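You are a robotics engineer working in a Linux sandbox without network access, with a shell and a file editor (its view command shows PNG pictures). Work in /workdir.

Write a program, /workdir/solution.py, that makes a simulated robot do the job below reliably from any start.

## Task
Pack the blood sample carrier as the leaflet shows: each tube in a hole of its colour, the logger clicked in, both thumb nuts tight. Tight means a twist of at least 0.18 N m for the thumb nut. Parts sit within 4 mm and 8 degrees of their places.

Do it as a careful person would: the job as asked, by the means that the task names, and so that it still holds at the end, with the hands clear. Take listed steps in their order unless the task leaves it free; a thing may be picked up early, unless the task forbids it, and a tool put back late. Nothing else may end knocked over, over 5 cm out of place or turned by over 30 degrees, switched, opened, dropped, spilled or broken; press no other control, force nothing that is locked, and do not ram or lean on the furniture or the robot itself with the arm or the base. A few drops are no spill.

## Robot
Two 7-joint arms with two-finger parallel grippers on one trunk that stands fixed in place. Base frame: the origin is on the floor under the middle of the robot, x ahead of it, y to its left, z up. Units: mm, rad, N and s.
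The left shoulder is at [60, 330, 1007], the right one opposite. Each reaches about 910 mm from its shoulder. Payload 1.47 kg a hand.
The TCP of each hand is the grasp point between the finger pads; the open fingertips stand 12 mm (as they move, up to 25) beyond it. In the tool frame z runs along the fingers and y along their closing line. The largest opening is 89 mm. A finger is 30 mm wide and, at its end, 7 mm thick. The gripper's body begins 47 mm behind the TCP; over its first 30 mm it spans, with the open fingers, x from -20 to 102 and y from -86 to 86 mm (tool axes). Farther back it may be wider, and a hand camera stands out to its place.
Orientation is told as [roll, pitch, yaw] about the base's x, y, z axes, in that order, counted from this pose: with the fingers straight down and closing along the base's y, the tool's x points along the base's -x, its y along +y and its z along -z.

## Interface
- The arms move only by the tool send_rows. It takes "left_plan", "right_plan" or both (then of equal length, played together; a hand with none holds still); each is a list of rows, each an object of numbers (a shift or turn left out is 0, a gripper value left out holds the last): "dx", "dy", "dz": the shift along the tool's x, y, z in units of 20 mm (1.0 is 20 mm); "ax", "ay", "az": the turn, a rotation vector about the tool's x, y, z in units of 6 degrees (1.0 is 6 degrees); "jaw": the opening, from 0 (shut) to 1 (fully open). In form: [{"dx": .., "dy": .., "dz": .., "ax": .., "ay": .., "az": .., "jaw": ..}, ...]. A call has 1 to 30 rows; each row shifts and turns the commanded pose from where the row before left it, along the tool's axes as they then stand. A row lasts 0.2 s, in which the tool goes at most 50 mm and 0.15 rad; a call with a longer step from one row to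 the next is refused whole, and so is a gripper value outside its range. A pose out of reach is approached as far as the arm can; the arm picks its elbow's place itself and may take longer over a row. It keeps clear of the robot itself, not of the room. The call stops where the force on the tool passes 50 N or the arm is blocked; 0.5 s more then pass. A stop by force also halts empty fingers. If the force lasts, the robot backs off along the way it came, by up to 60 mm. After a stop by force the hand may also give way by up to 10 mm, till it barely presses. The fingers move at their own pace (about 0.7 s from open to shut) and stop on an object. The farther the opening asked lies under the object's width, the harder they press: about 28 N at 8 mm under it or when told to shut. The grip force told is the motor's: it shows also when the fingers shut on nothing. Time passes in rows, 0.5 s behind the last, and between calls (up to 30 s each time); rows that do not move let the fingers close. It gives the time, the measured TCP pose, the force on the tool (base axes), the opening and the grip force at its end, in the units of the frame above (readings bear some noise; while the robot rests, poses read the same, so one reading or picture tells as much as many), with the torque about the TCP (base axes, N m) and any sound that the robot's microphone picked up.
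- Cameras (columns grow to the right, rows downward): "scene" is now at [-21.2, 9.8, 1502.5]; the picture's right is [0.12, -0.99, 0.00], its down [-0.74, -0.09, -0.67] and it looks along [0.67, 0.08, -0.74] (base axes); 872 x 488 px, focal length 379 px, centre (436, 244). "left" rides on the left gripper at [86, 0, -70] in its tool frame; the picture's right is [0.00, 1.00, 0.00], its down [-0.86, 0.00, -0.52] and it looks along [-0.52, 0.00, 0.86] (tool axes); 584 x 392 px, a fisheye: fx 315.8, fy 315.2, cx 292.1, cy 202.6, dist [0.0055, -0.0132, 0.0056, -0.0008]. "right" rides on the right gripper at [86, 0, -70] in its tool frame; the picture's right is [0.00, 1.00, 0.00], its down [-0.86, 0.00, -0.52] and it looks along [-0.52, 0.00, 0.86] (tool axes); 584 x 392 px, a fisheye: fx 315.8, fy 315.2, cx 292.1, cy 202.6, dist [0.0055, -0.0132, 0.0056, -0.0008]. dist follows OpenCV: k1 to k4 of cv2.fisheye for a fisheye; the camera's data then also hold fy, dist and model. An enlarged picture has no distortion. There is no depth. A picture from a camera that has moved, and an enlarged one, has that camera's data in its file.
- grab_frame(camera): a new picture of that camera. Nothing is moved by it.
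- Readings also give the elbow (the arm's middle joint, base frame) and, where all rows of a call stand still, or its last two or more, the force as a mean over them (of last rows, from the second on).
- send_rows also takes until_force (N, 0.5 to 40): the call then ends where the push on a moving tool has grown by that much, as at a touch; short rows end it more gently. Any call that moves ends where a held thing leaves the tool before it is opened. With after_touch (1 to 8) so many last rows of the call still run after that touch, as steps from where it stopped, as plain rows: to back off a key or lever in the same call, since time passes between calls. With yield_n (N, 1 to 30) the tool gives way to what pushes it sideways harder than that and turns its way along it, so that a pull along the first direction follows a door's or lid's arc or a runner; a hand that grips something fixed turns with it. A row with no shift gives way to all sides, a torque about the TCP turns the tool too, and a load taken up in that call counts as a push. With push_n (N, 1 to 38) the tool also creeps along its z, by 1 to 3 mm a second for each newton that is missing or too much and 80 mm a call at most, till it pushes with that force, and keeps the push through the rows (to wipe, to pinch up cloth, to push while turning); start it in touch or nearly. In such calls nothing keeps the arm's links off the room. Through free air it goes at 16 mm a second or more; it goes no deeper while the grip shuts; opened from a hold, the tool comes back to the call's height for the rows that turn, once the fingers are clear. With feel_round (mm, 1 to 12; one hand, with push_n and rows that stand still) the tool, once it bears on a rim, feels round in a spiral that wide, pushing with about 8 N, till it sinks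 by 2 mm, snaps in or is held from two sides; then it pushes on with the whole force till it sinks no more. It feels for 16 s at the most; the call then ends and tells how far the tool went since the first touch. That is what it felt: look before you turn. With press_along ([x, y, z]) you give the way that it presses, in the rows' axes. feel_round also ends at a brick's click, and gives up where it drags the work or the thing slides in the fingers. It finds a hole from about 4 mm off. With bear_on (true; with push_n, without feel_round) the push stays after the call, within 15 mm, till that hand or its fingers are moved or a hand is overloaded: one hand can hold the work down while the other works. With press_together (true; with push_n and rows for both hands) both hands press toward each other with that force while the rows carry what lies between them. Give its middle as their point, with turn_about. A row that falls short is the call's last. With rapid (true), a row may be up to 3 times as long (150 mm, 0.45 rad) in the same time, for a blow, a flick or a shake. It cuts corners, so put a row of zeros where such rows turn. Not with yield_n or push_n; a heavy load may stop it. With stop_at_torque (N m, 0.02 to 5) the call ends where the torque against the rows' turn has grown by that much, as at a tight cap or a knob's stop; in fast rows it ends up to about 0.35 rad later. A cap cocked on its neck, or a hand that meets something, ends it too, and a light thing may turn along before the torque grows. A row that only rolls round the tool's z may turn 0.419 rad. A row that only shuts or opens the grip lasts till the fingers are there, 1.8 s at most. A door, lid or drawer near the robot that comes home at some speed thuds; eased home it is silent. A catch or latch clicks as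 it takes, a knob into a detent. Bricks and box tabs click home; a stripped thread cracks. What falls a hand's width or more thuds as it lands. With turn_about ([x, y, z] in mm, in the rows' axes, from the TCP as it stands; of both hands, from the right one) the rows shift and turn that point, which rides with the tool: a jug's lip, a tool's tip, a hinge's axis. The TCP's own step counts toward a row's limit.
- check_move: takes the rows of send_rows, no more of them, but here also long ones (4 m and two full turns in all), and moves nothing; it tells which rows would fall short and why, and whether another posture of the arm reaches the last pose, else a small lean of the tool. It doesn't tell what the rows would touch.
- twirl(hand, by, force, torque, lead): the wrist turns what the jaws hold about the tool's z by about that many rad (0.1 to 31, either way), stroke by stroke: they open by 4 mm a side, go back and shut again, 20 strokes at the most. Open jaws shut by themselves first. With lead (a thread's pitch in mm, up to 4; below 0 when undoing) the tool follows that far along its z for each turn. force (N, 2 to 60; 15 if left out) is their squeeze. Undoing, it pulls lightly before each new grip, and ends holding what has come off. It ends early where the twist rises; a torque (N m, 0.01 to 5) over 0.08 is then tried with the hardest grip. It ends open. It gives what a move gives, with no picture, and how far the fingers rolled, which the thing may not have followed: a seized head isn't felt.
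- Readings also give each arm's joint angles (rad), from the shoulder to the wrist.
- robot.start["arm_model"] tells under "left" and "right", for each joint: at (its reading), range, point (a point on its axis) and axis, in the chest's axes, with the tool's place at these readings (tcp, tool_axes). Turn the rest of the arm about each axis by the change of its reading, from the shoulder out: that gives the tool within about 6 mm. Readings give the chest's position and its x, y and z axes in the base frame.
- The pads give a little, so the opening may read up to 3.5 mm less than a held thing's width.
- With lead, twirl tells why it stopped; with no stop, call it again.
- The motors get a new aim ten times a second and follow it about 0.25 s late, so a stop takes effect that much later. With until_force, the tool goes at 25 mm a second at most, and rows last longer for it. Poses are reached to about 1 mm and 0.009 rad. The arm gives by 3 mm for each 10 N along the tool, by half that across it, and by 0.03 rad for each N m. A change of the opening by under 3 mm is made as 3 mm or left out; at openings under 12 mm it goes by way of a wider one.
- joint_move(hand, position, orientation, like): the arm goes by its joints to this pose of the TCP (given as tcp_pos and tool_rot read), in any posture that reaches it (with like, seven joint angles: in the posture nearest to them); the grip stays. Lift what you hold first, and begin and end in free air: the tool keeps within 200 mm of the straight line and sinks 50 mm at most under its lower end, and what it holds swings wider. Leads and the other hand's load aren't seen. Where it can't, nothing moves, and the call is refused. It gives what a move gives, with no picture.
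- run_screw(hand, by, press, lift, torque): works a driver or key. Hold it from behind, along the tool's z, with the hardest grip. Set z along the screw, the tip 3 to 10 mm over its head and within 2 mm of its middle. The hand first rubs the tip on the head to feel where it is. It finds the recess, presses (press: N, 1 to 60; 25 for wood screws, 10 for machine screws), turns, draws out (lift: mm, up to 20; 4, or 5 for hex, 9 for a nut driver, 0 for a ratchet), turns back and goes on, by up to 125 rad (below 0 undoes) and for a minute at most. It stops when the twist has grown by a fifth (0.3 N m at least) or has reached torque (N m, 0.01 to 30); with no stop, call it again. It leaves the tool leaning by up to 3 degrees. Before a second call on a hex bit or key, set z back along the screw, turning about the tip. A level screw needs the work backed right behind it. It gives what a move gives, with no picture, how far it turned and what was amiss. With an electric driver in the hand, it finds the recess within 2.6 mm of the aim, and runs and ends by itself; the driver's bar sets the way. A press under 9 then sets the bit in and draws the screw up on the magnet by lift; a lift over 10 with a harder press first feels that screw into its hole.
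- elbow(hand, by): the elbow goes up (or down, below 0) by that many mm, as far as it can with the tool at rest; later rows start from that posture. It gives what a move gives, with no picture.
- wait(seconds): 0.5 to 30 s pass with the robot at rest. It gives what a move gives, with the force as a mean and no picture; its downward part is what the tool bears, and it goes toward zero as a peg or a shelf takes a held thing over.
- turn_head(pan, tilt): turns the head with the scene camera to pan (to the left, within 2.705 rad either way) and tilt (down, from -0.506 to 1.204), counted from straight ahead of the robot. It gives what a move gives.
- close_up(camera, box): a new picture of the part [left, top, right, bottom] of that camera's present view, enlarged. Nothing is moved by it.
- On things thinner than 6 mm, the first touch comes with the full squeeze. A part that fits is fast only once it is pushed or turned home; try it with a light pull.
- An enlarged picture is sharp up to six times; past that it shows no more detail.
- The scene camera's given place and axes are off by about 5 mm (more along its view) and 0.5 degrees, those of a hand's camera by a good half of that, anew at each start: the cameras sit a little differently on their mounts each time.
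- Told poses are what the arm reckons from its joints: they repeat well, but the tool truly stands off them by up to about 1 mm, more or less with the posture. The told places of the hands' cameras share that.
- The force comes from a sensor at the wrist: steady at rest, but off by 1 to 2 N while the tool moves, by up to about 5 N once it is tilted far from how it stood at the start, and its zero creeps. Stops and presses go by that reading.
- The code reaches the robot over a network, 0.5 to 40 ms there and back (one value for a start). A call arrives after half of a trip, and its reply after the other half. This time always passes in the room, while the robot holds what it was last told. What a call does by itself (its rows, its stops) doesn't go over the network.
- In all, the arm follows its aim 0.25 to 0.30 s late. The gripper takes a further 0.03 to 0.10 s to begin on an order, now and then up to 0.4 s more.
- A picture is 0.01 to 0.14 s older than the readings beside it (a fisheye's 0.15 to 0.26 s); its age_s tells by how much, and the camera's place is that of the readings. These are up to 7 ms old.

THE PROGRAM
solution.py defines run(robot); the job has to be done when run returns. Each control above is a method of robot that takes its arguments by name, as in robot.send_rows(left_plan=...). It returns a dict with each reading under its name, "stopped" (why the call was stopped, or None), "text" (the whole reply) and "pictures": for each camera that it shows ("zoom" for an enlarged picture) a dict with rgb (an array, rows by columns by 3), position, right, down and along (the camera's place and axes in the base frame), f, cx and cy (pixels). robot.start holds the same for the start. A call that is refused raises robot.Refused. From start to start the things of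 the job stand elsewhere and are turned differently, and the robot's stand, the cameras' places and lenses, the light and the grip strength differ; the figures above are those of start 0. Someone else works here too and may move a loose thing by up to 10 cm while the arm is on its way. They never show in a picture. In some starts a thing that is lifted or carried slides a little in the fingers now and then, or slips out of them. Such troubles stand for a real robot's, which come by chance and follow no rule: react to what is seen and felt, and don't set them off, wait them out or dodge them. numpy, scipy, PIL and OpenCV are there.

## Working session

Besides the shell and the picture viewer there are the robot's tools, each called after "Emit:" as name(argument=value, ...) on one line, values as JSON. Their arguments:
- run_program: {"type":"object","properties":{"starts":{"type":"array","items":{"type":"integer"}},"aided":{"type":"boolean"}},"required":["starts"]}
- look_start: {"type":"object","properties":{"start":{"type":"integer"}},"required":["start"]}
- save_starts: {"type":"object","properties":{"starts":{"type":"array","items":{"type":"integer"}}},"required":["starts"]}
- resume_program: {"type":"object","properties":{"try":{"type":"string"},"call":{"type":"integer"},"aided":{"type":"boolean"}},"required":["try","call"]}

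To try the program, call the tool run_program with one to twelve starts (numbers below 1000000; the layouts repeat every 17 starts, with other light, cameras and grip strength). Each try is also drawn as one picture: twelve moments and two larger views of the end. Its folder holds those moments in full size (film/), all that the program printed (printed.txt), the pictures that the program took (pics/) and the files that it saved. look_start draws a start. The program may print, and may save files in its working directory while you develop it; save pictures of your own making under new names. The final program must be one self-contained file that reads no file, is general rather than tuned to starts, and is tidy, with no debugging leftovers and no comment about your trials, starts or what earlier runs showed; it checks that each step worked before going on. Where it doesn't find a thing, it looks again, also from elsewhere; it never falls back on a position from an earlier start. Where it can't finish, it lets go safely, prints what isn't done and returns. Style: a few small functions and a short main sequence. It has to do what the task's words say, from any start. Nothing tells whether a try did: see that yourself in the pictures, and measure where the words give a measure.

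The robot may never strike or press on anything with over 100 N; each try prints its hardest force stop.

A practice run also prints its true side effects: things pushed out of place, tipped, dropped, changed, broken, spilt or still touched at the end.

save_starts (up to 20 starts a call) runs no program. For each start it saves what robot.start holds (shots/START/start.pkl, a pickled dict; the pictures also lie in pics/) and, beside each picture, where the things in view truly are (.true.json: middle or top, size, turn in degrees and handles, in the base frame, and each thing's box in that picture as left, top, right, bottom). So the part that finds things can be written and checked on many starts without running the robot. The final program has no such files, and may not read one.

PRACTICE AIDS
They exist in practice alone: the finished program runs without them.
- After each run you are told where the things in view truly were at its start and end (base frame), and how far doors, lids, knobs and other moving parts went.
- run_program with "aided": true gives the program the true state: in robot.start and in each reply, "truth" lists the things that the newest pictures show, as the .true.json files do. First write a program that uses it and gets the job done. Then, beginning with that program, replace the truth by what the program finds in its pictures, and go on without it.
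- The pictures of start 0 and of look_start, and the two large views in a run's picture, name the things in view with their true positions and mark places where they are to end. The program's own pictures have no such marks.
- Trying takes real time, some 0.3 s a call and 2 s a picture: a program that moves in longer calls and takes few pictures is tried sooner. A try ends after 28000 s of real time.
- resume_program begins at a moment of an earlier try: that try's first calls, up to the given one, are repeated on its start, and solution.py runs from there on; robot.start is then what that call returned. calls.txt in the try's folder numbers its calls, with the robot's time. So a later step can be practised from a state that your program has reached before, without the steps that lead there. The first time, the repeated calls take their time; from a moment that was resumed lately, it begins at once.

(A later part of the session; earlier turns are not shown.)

```bash
cd /workdir && cat src/c_job.py
```

```text
# ---------------------------------------------------------------- the bench

def leaflet_points(pictures):
    """Points all over the leaflet, which leans back from a straight foot and runs out of the pictures' top."""
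    lids, foot = [solid for p in pictures for lid in spot(p, LID) for solid in lid.solids()], []
    for picture in pictures:
        for blob in picture.blobs("white", picture.cover(lids) > 0, 3):
            if blob[:, 0, 1].min() < 3 and cv2.contourArea(blob) > 1200:
                rim = picture.ground(blob[:, 0], BENCH)
                lanes = np.round(rim[:, 1] / 12)
                foot += [rim[lanes == lane][rim[lanes == lane, 0].argmin()] for lane in np.unique(lanes)]
    if len(foot) < 12:
        return np.zeros((0, 3))
    x, y, _ = np.transpose(foot)
    on_line = max((abs(x - x[k] - slope * (y - y[k])) < 5 for k in range(len(x)) for slope in np.arange(-0.6, 0.6, 0.02)),
                  key=np.sum)
    line, margin = np.polyfit(y[on_line], x[on_line], 1), max(LEAFLET_WIDTH - np.ptp(y[on_line]), 10)
    return np.array([(np.polyval(line, lane) + 0.2 * z, lane, BENCH + z) for z in range(0, 300, 12)
                     for lane in np.arange(y[on_line].min() - margin, y[on_line].max() + margin, 12)])


def apart(a, b):
    return norm(a[:2, 3] - b[:2, 3])


def inside(points, position):
    """How far a position lies inside the ground plan of these points."""
    return cv2.pointPolygonTest(cv2.convexHull(np.float32(points[:, :2])), position[:2].tolist(), True)


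class Bench:
    """What is known of the things on the bench, and the looking that keeps it true."""

    def __init__(self, robot):
        self.arms = [Arm(robot, "left"), Arm(robot, "right")]
        self.things, self.carrier, self.carrying = [], None, None
        self.leaflet, self.extent = np.zeros((0, 3)), np.zeros((0, 3))

    def loose(self, kind):
        return [t for t in self.things if t.kind is kind and t.seat is None]

    def solids(self, *but):
        """The solids that hide what is behind them."""
        return [solid for t in self.things if t not in but for solid in t.solids()[t.kind is LID:]]

    def points(self, *but):
        return np.vstack([t.points() for t in self.things if t not in but] + [self.leaflet])

    def ceiling(self):
        """The height at which things are carried over all the others."""
        return max([BENCH + POST_TOP] + [solid[:, 2].max() for solid in self.solids()]) + 10

    def rise(self, arm):
        arm.go(raised(arm.aim, max(self.ceiling() - lowest(arm.aim, arm.read("width")), 0)))

    def park(self, arm):
        if not np.allclose(arm.aim, arm.rest, atol=5):
            self.rise(arm)
            arm.go(arm.rest)

    def travel(self, arm, *goals, **options):
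        """Move one arm over the things, with the other one out of its way."""
        self.park(self.arms[arm is self.arms[0]])
        self.rise(arm)
        if abs(arm.read("joint angles")[2]) > 1.5:
            log("unfold", np.array(arm.read("joint angles")))
            arm.unfold()
        arm.go(*goals, **options)

    def is_free(self, thing):
        """Whether a thing seen could truly stand there: not in the leaflet, not in another thing."""
        beside = self.leaflet[abs(self.leaflet[:, 1] - thing.pose[1, 3]) < 12]
        return beside[:, 0].min(initial=np.inf) > thing.pose[0, 3] and not any(
            inside(other.solids()[0], thing.pose[:3, 3]) > -5
            for other in self.things if other.kind is not STAND or not thing.kind.base)

    def take_stock(self, pictures):
        """Forget the things that have gone from their places, and take in those newly seen."""
        for thing in [t for t in self.things if t.seat is None and t.kind not in (STAND, CARRIER)]:
            fits = [fit([picture], thing.pose, thing.kind.outlines, others=self.solids(thing)) for picture in pictures]
            if max((support for _, support, visible, _ in fits if visible > 0.6), default=1) < 0.45:
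                log("gone", thing.kind.name, thing.pose)
                self.things.remove(thing)
        for kind, count in STOCK.items():
            if sum(t.kind is kind for t in self.things) < count:
                for thing in sorted((t for picture in pictures for t in spot(picture, kind)), key=lambda t: -t.score):
                    if sum(t.kind is kind for t in self.things) < count and self.is_free(thing):
                        log("found", kind.name, thing.score, thing.pose)
                        self.things.append(thing)

    def survey(self, lanes=(400, 135), x=590):
        """Look over the whole bench, each hand over its own half."""
        pictures = []
        for arm, y in product(self.arms, lanes):
            self.travel(arm, frame(x, y * arm.side, 1160) @ tool(0, 0.36), jaw=89)
            pictures.append(arm.look(FAR_VIEW))
        if not len(self.leaflet):
            self.leaflet = leaflet_points(pictures)
            for arm in self.arms:
                arm.keep_off = self.leaflet
        self.take_stock(pictures)
        for picture in pictures: log("survey", pic=picture, draw=[(t.pose, t.kind) for t in self.things])
        self.extent = np.vstack([self.extent] + [t.solids()[0] for t in self.things])
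        tubes = np.array([t.pose[:2, 3] for t in self.things if t.kind.base and t.seat is None])
        if len(tubes) == 8:
            x, y = np.linalg.svd(tubes - tubes.mean(0))[2][0]
            self.things = [t for t in self.things if t.kind is not STAND]
            self.things.append(Thing(STAND, frame(*tubes.mean(0), BENCH, np.arctan2(y, x))))

    def find(self, *kinds):
        """Looks over the bench, then from other places, till all things of these kinds are known."""
        for view in (((400, 135), 590), ((520, 280, 20), 640), ((280, 0), 500)):
            if any(sum(t.kind is kind for t in self.things) < STOCK[kind] for kind in kinds):
                self.survey(*view)
        if not self.loose(kinds[0]):
            raise Trouble(f"no {kinds[0].name} found")
        return self.loose(kinds[0])

    def set_carrier(self, pose):
        self.carrier.pose = pose
        for thing in self.things:
            if thing.seat is not None:
                thing.pose = pose @ thing.seat

    def calibrate(self, arm, first):
        """Find how the hand's camera truly sits, from several views of the carrier that both arms then agree on."""
        pictures = []
        for heading, lean, roll in ((0, 0.5, 0), (-0.6, 0.5, -1.3), (0, 0.8, 0), (0.6, 0.5, 1.3)):
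            attitude = tool(heading - 0.3 * arm.side, lean) @ frame(yaw=roll)
            self.travel(arm, arm.viewpoint(self.carrier.pose[:3, 3] + (0, 0, DECK), 330, attitude))
            pictures.append(arm.look(FAR_VIEW))
        pose, support, _, mount = fit(pictures, self.carrier.pose, CARRIER.outlines,
                                      (30, 30, 0.2, 1e-4, 1e-4, 0.3, 5, 5, 5, 0.02, 0.02, 0.02),
                                      self.solids(self.carrier), reaches=(20, 12, 8, 5, 3, 2))
        log("calibrated", arm.name, support, mount[:3, 3], turn_of(mount), pose)
        if support < 0.6:
            raise Trouble("the carrier does not show clearly")
        if first:
            self.set_carrier(at_height(pose, BENCH))
        offset = (self.carrier.pose - pose)[:3, 3]
        arm.mount, arm.offset, arm.aim = arm.mount @ mount, arm.offset + offset, frame(*offset) @ arm.aim

    def face(self, logger):
        """Find out on which side the logger has its display."""
        views = []
        for arm, side, askew, (flip, lean) in product(self.arms, (1, -1), (0, 0.4, -0.4, 0.8, -0.8), ((0, 0.9), (np.pi, -0.25))):
            x, y = side * logger.pose[:2, 1]
            view = arm.viewpoint(logger.pose[:3, 3] + (0, 0, 70), 280, tool(np.arctan2(y, x) + askew + flip, lean))
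            if clearance(view, 89, self.leaflet) > 15:
                views.append((arm.strain(view) + abs(askew), arm, view, side))
        for _, arm, view, side in sorted(views, key=lambda v: v[0])[:3]:
            self.travel(arm, view)
            picture = arm.look(FAR_VIEW)
            pose, support, _, _ = fit([picture], logger.pose, LOGGER.outlines, others=self.solids(logger))
            display, body = (picture.share("orange", moved(pose, np.array(list(product(range(-7, 8), [-8 * side], zs)))))
                             for zs in (range(69, 77), range(56, 63)))
            log("face", support, display, body, pic=picture, draw=[(pose, LOGGER)])
            if support > 0.6 and body > 0.8:
                logger.pose, logger.faced = pose @ frame(yaw=np.pi * ((display < 0.5) != (side > 0))), True
                return
        self.things.remove(logger)
        raise Trouble("the logger's display does not show")


# ---------------------------------------------------------------- planning moves

@dataclass(eq=False)
class Move:
    cost: float
    arm: Arm
    grip: Grip
    thing: Thing
    start: np.ndarray           # the thing's poses, turned so that the grip fits them
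    goal: np.ndarray
    drop: float
    held: np.ndarray = None     # its pose in the hand


def stances(bench, kind, pose, points, ways, drops=(0,)):
    """Those of the ways (arm, grip) that work at this pose, each with its stance."""
    points, ceiling = points[norm(points[:, :2] - pose[:2, 3], axis=1) < 350], bench.ceiling()
    found = {way: stance(way[0], kind, way[1], pose, points, ceiling, drops) for way in ways}
    return {way: found[way] for way in found if found[way]}


def best_move(thing, starts, ends):
    return min((Move(way[1].cost + starts[way][0] + cost, *way, thing, starts[way][1], goal, drop)
                for way, (cost, goal, drop) in ends.items()), key=lambda move: move.cost, default=None)


def direct(bench, thing, goal, points):
    """The best move that brings the thing to the goal in one grip, or None."""
    starts = stances(bench, thing.kind, thing.pose, points, product(bench.arms, grips(thing.kind)))
    return best_move(thing, starts, stances(bench, thing.kind, goal, points, starts, thing.kind.drops))


def detour(bench, thing, goal, later):
    """The best move to a free spot from which the goal can be reached, then among the points `later`."""
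    kind, points = thing.kind, bench.points(thing)
    ways = list(product(bench.arms, grips(kind)))
    starts, ends = stances(bench, kind, thing.pose, points, ways), stances(bench, kind, goal, later, ways, kind.drops)
    tree, spots = cKDTree(np.vstack([points, later])[:, :2]), []
    for x, y, yaw in product(range(520, 760, 20), range(-400, 401, 20), np.arange(0, 2 * np.pi / kind.turns, np.pi / 4)):
        spot = frame(x, y, BENCH, yaw)
        ground = moved(spot, kind.skin[kind.skin[:, 2] < kind.skin[:, 2].min() + 1])
        room = tree.query(ground[:, :2])[0].min()
        if room > 18 and inside(bench.extent, ground[ground[:, 0].argmin()]) > 0:
            spots.append((1500 / room + apart(spot, goal) / 10 + apart(spot, thing.pose) / 20 + x / 10, spot))
    for _, spot in sorted(spots, key=lambda s: s[0])[:60 if starts and ends else 0]:
        move = best_move(thing, starts, stances(bench, kind, spot, points, starts))
        if move and stances(bench, kind, spot, later, ends):
            return move
    raise Trouble(f"no hand can bring the {kind.name} to its place")


# ---------------------------------------------------------------- moving things

def pick(bench, move):
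    """Look at the thing from close by, grip it and lift it."""
    arm, grip, thing, kind, pose = move.arm, move.grip, move.thing, move.thing.kind, move.start
    log("==", kind.name, arm.name, move.cost, "width", grip.width, "lean", np.degrees(np.arccos(-grip.pose[2, 2])), "drop", move.drop, np.array(arm.read("joint angles")))
    hand = pose @ grip.pose
    bench.travel(arm, raised(hand, bench.ceiling() - lowest(hand, grip.opening)), jaw=grip.opening + 10)
    for close in (False, True):
        if close and arm.go(raised(hand, min(45, arm.aim[2, 3] - hand[2, 3])), until_force=5):
            raise Trouble(f"the hand met something over the {kind.name}")
        picture = arm.look(NEAR_VIEW)
        pose, support, visible, _ = fit([picture], pose, kind.outlines, (*ON_BENCH[:5], 0.3 if kind.turns <= 2 else 1e-5),
                                        bench.solids(thing), reaches=(20, 10, 5, 3, 2))
        log("  at", kind.name, support, visible, pose, pic=picture, draw=[(pose, kind)])
        if support < 0.5:
            bench.things.remove(thing)
            raise Trouble(f"the {kind.name} is not where it was")
        shift, thing.pose, hand = apart(pose @ grip.pose, hand), pose, pose @ grip.pose
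        if shift > 10:
            raise Trouble(f"the {kind.name} has moved")
    move.start = pose
    arm.go(raised(hand, 40), jaw=grip.opening)
    if arm.go(arm.home_in(hand, (36, 33)), step=5, until_force=5):
        raise Trouble(f"the fingers met something at the {kind.name}")
    held = inv(arm.pose()) @ pose
    width = arm.jaw(grip.width - 10)
    log("  gripped", width, arm.read("grip_force"), held @ grip.pose)
    bench.things.remove(thing)
    if abs(width - grip.width) > 3.5:
        arm.jaw(grip.opening)
        raise Trouble(f"the {kind.name} is not in the grip")
    move.held = frame(y=-(held @ grip.pose)[1, 3]) @ held
    bench.carrying, arm.load = move, moved(held, kind.skin[::7])
    arm.go(raised(hand, 45), step=10)
    arm.go(at_height(pose, bench.ceiling()) @ grip.pose)


def measure(bench, arm, kind, held):
    """From one picture: the carrier's pose, and the pose of the held thing in the hand."""
    picture, hand = arm.look(NEAR_VIEW), arm.pose()
    pose, support, visible, _ = fit([picture], hand @ held, kind.outlines, (1, 0.3, 1, 0.003, 0.02, 0.01), pivot=hand,
                                    reaches=(20, 10, 5, 3, 2))
    hiding = bench.solids(bench.carrier) + Thing(kind, pose).solids()[kind is LID:]
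    carrier, csupport, cvisible, _ = fit([picture], bench.carrier.pose, CARRIER.outlines, (3, 3, 0.1, 1e-4, 1e-4, 0.03), hiding)
    log("  held", support, visible, inv(hand) @ pose @ inv(held), "carrier", csupport, cvisible, carrier,
        pic=picture, draw=[(pose, kind), (carrier, CARRIER)])
    if csupport > 0.85 and kind not in (LID, NUT):
        bench.set_carrier(at_height(carrier, BENCH))
    return inv(hand) @ pose if support > 0.5 else held


def lower(arm, held, goal, entry, drop, feel=False):
    """Lower the held thing to its goal, gently where it enters its hole; tells whether it got there."""
    def gap():
        log("    gap", (arm.pose() @ held)[:3, 3] - goal[:3, 3], turn_of(arm.pose() @ held @ inv(goal)), arm.read("ft_force"))
        return (arm.pose() @ held)[2, 3] - goal[2, 3]

    if arm.go(raised(goal, entry + 10) @ inv(held), step=5, until_force=5):
        return False
    aim = arm.home_in(goal @ inv(held), (entry + 7, entry + 4, entry + 2), held)
    arm.go(raised(aim, entry - 4), step=1.5, until_force=4)
    if entry and gap() < entry - 2.5:
        arm.go(raised(aim, drop or -2), step=3, until_force=7)
    elif feel:
        arm.go(pause=3, push_n=6, feel_round=3, press_along=(-arm.aim[2, :3]).tolist())
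    return gap() < drop + 3


def release(bench, move, pose):
    move.arm.jaw(move.grip.opening)
    bench.carrying, move.arm.load, move.thing.pose = None, np.zeros((0, 3)), pose
    bench.things.append(move.thing)
    move.arm.go(raised(move.arm.aim, 25), step=8)
    bench.rise(move.arm)


def set_down(bench, move, pose):
    """Put the held thing on the bench or back in its stand."""
    arm, held = move.arm, move.held
    arm.go(*(at_height(place, bench.ceiling()) @ inv(held) for place in (arm.aim @ held, pose)))
    lower(arm, held, pose, 30 if move.thing.kind.base else 0, 0)
    release(bench, move, pose)


def insert(bench, move, entry):
    """Put the held thing in its seat in the carrier, which it enters `entry` mm above it."""
    arm, kind, seat = move.arm, move.thing.kind, inv(bench.carrier.pose) @ move.goal
    tops = [t.pose[2, 3] + t.kind.height for t in bench.things if t.seat is not None and kind is not NUT]
    hover = bench.ceiling() if kind is LID else max(tops + [move.goal[2, 3] + entry]) + 12
    arm.go(at_height(move.goal, bench.ceiling()) @ inv(move.held))
    for x, y in ((0, 0), (0, 0), (1, 0), (-0.5, 0.9), (-0.5, -0.9), (-1.6, 0), (0.8, 1.4), (0.8, -1.4)):
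        arm.go(at_height(bench.carrier.pose @ seat, hover) @ inv(move.held), step=15)
        move.held = held = measure(bench, arm, kind, move.held)
        goal = frame(x, y) @ bench.carrier.pose @ seat
        arm.go(at_height(goal, hover) @ inv(held))
        if lower(arm, held, goal, entry, move.drop, feel=kind is NUT):
            move.thing.seat = seat
            return release(bench, move, bench.carrier.pose @ seat)
    raise Trouble(f"the {kind.name} does not go in")


def check_seat(bench, arm, thing):
    """Look whether the thing sits where it was put."""
    picture = arm.look(NEAR_VIEW)
    pose, support, visible, _ = fit([picture], thing.pose, thing.kind.outlines, (2, 2, 2, 0.01, 0.01, 0.03), bench.solids(thing))
    log("  placed", support, visible, inv(thing.pose) @ pose, pic=picture, draw=[(pose, thing.kind)])
    if support < 0.4 or norm((pose - thing.pose)[:3, 3]) > 6:
        bench.things.remove(thing)
        raise Trouble(f"the {thing.kind.name} is not in its seat")


def pack(bench, kind, seat, entry):
    """Bring a loose thing of this kind to its seat, by way of a free spot if one grip cannot do it."""
    for _ in range(3):
        things, goal = bench.find(kind), bench.carrier.pose @ seat
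        if kind is LOGGER and not things[0].faced:
            bench.face(things[0])
        moves = [move for thing in things if (move := direct(bench, thing, goal, bench.points(thing)))]
        if moves:
            move = min(moves, key=lambda m: m.cost)
            pick(bench, move)
            insert(bench, move, entry)
            return check_seat(bench, move.arm, move.thing)
        move = detour(bench, things[0], goal, bench.points(things[0]))
        log("detour", move.goal)
        pick(bench, move)
        set_down(bench, move, move.goal)
    raise Trouble(f"the {kind.name} stays out of reach")


def free_nuts(bench):
    """Move out those nuts that could not be taken to both posts once the lid is on."""
    closed = [Thing(LID, bench.carrier.pose @ frame(z=LEDGE)), bench.carrier] + bench.loose(STAND)
    later = np.vstack([t.points() for t in closed] + [bench.leaflet])
    for nut, x in zip(sorted(bench.find(NUT), key=lambda t: (inv(bench.carrier.pose) @ t.pose)[0, 3]), POSTS):
        goal = bench.carrier.pose @ frame(x, 0, THREAD_TOP)
        ways = stances(bench, NUT, nut.pose, later, product(bench.arms, grips(NUT)))
        if all(grip.cost + cost > 4 for (_, grip), (cost, _, _) in ways.items()):
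            move = detour(bench, nut, goal, later)
            log("detour", move.goal)
            pick(bench, move)
            set_down(bench, move, move.goal)


# ---------------------------------------------------------------- pressing and screwing

def press_pose(bench):
    """An arm, and its pose with the shut fingers on the logger's top."""
    logger = next(t for t in bench.things if t.kind is LOGGER)
    top, points, options = moved(logger.pose, np.array([0, 0, LOGGER.height])), bench.points(logger), []
    for arm, heading, lean in product(bench.arms, np.radians(np.arange(-90, 91, 15)), np.radians(np.arange(0, 46, 5))):
        hand = frame(*top) @ tool(heading, lean) @ frame(15 * (lean > 0), 0, -fingertip(0))
        if arm.stretch(raised(hand, 45)) < FULL_STRETCH and (gap := clearance(raised(hand, -2), 0, points)) > 1.5:
            options.append((lean + 0.5 / gap + 0.1 * abs(arm.bearing(hand)[1]), arm, hand))
    if not options:
        raise Trouble("no hand can press on the logger")
    return min(options, key=lambda option: option[0])[1:]


def click_home(bench):
    """Press the logger down till it clicks."""
    arm, hand = press_pose(bench)
    bench.travel(arm, raised(hand, bench.ceiling() - lowest(hand, 0)), jaw=0)
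    for force in (18, 26):
        arm.go(raised(hand, 12), step=15)
        arm.go(raised(hand, -1.6 * force), step=2, until_force=force)
        log("pressed", (arm.pose() - hand)[:3, 3], arm.read("ft_force"), arm.reading.get("heard"), hand)
        if any("snap" in a.sounds for a in bench.arms):
            return bench.rise(arm)
    raise Trouble("the logger has not clicked")


def stroke(bench, nut):
    """The arm, the grip and the headings for the longest clockwise stroke on a nut."""
    points, options = bench.points(nut), []
    for arm, grip in product(bench.arms, grips(NUT)):
        facing, run = arm.bearing(frame(*nut.pose[:3, 3]) @ tool(0, 0))[0], []
        for heading in facing + np.linspace(1.6, -1.6, 27):
            hand = frame(*nut.pose[:3, 3], heading) @ grip.pose
            clear = clearance(raised(hand, THREAD_FOOT - nut.seat[2, 3]), grip.opening, points) > 2.5
            run = run + [heading] if clear and arm.stretch(raised(hand, 25)) < FULL_STRETCH - 5 else []
            if len(run) > 5:
                options.append((grip.cost + 25 / len(run), arm, grip, run))
    if not options:
        raise Trouble("no hand can turn the thumb nut")
    return min(options, key=lambda option: option[0])[1:]


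def over_nut(bench, arm, grip, nut, heading):
    """Look at the nut on its post and bring the open fingers round it; gives the post's axis as the arm meets it."""
    hand = frame(*nut.pose[:3, 3], heading) @ grip.pose
    bench.travel(arm, raised(hand, bench.ceiling() - nut.pose[2, 3]), jaw=grip.opening + 10)
    arm.go(raised(hand, 24), step=10)
    picture = arm.look(NEAR_VIEW)
    pose, support, visible, _ = fit([picture], nut.pose, NUT.outlines, (9, 9, 0.01, 1e-4, 1e-4, 1e-5), reaches=(40, 20, 10, 5, 3, 2))
    log("  nut", support, visible, pose, nut.pose, pic=picture, draw=[(pose, NUT)])
    if support < 0.5:
        raise Trouble("the thumb nut does not show on its post")
    aim = arm.home_in(frame(*pose[:3, 3], heading) @ grip.pose, (24, 21, 18))
    if arm.go(aim, step=4, until_force=5, jaw=grip.opening):
        raise Trouble("the fingers met something at the thumb nut")
    return (aim @ inv(grip.pose))[:2, 3]


def screw_down(bench, x):
    """Run the nut down its post in light strokes about the post's axis, then tighten it slowly."""
    nut = next(t for t in bench.things if t.kind is NUT and t.seat is not None and abs(t.seat[0, 3] - x) < 1)
    arm, grip, headings = stroke(bench, nut)
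    log("stroke", arm.name, np.degrees(np.arccos(-grip.pose[2, 2])), np.degrees(headings[0]), np.degrees(headings[-1]))
    axis = over_nut(bench, arm, grip, nut, np.mean(headings))

    def hand(heading, turned=0.0):
        return frame(*axis, BENCH + max(nut.seat[2, 3] - turned * PITCH / (2 * np.pi), THREAD_FOOT), heading) @ grip.pose

    def twist():
        return (arm.read("moment") + np.cross((arm.pose()[:3, 3] - (*axis, 0)) / 1000, arm.read("ft_force")))[2]

    def turn(headings, squeeze, torque):
        """One stroke; tells the twist that it met."""
        arm.send([hand(h) for h in np.arange(headings[0], sum(arm.bearing(arm.pose())) - 0.01, -0.13)[::-1]] or [hand(headings[0])])
        if abs(arm.jaw(grip.width - squeeze) - grip.width) > 3.5:
            raise Trouble("the thumb nut is not in the grip")
        before = twist()
        met = torque if arm.send([hand(h, headings[0] - h) for h in headings[1:]], stop_at_torque=torque) else twist() - before
        nut.seat = at_height(nut.seat, (hand(0, headings[0] - sum(arm.bearing(arm.pose()))) @ inv(grip.pose))[2, 3] - BENCH)
        bench.set_carrier(bench.carrier.pose)
        log("  stroke", torque, met, nut.seat[2, 3], np.degrees(headings[0] - sum(arm.bearing(arm.pose()))), ((arm.pose() - arm.aim) @ inv(grip.pose))[:3, 3], arm.read("ft_force"), arm.read("grip_force"), arm.read("width"))
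        arm.jaw(grip.opening)
        return met

    slow = np.arange(headings[0], headings[-1], -0.03)[:31]
    for _ in range(90):
        if turn(headings, 6, 0.1) >= 0.1 and nut.seat[2, 3] < THREAD_FOOT + 1.5:
            if any(turn(slow, grip.width, 0.35) > 0.24 for _ in range(3)):
                return bench.rise(arm)
    raise Trouble("the thumb nut does not come tight")


# ---------------------------------------------------------------- the job

def let_go(bench):
    """Put back what is still held, or else lower it till it stands; then open the fingers and lift them."""
    move = bench.carrying
    if move and abs(move.arm.jaw(move.grip.width - 10) - move.grip.width) < 3.5:
        try:
            set_down(bench, move, move.start)
        except Trouble:
            sink = moved(move.arm.aim, move.arm.load)[:, 2].min(initial=move.arm.aim[2, 3]) - BENCH
            with suppress(Trouble):
                move.arm.go(raised(move.arm.aim, -sink * bool(bench.carrying)), step=4, until_force=4)
    bench.carrying = None
    for arm in bench.arms:
        arm.load = np.zeros((0, 3))
        if arm.read("grip_force") > 5:
            arm.jaw(arm.read("width") + 8)
        bench.rise(arm)


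def prepare(bench):
    for arm in bench.arms:
        arm.unfold()
    bench.carrier = bench.find(CARRIER)[0]
    for arm in bench.arms[::-1]:
        bench.calibrate(arm, arm is bench.arms[-1])
    bench.things, bench.leaflet = [bench.carrier], np.zeros((0, 3))
    bench.find(*STOCK)


def steps():
    """The leaflet's steps: name, action and its arguments."""
    yield "look over the bench", prepare
    yield "make the thumb nuts reachable", free_nuts
    yield "put in the rack", pack, RACK, frame(0, POCKET, FLOOR), DECK - FLOOR
    for (colour, x), y in product(HOLE_COLUMNS.items(), HOLE_ROWS):
        yield f"put in a {colour} tube", pack, TUBES[colour], frame(x, POCKET + y, FLOOR + 8), 34
    for x in PACK_SLOTS:
        yield "put in a cool pack", pack, PACK, frame(x, SLOT_ROW, FLOOR), DECK - FLOOR
    yield "put in the logger", pack, LOGGER, frame(0, SLOT_ROW, FLOOR), DECK - FLOOR
    yield "click the logger in", click_home
    yield "put on the lid", pack, LID, frame(0, 0, LEDGE), 18
    for x in POSTS:
        yield "put on a thumb nut", pack, NUT, frame(x, 0, THREAD_TOP), POST_TOP - THREAD_TOP
    for x in POSTS:
        yield "tighten a thumb nut", screw_down, x


def attempt(bench, name, action, *arguments):
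    for _ in range(5):
        try:
            log("#####", name, dump(bench))
            action(bench, *arguments)
            return True
        except Trouble as trouble:
            print(f"Trouble ({name}): {trouble}")
            log("TROUBLE", trouble)
            with suppress(Trouble):
                let_go(bench)
    return False


def run(robot):
    bench, left = Bench(robot), list(steps())
    while left and attempt(bench, *left[0]):
        left.pop(0)
    for arm in bench.arms:
        with suppress(Trouble):
            bench.park(arm)
    print("Not done: " + "; ".join(step[0] for step in left) if left else "The carrier is packed.")
```

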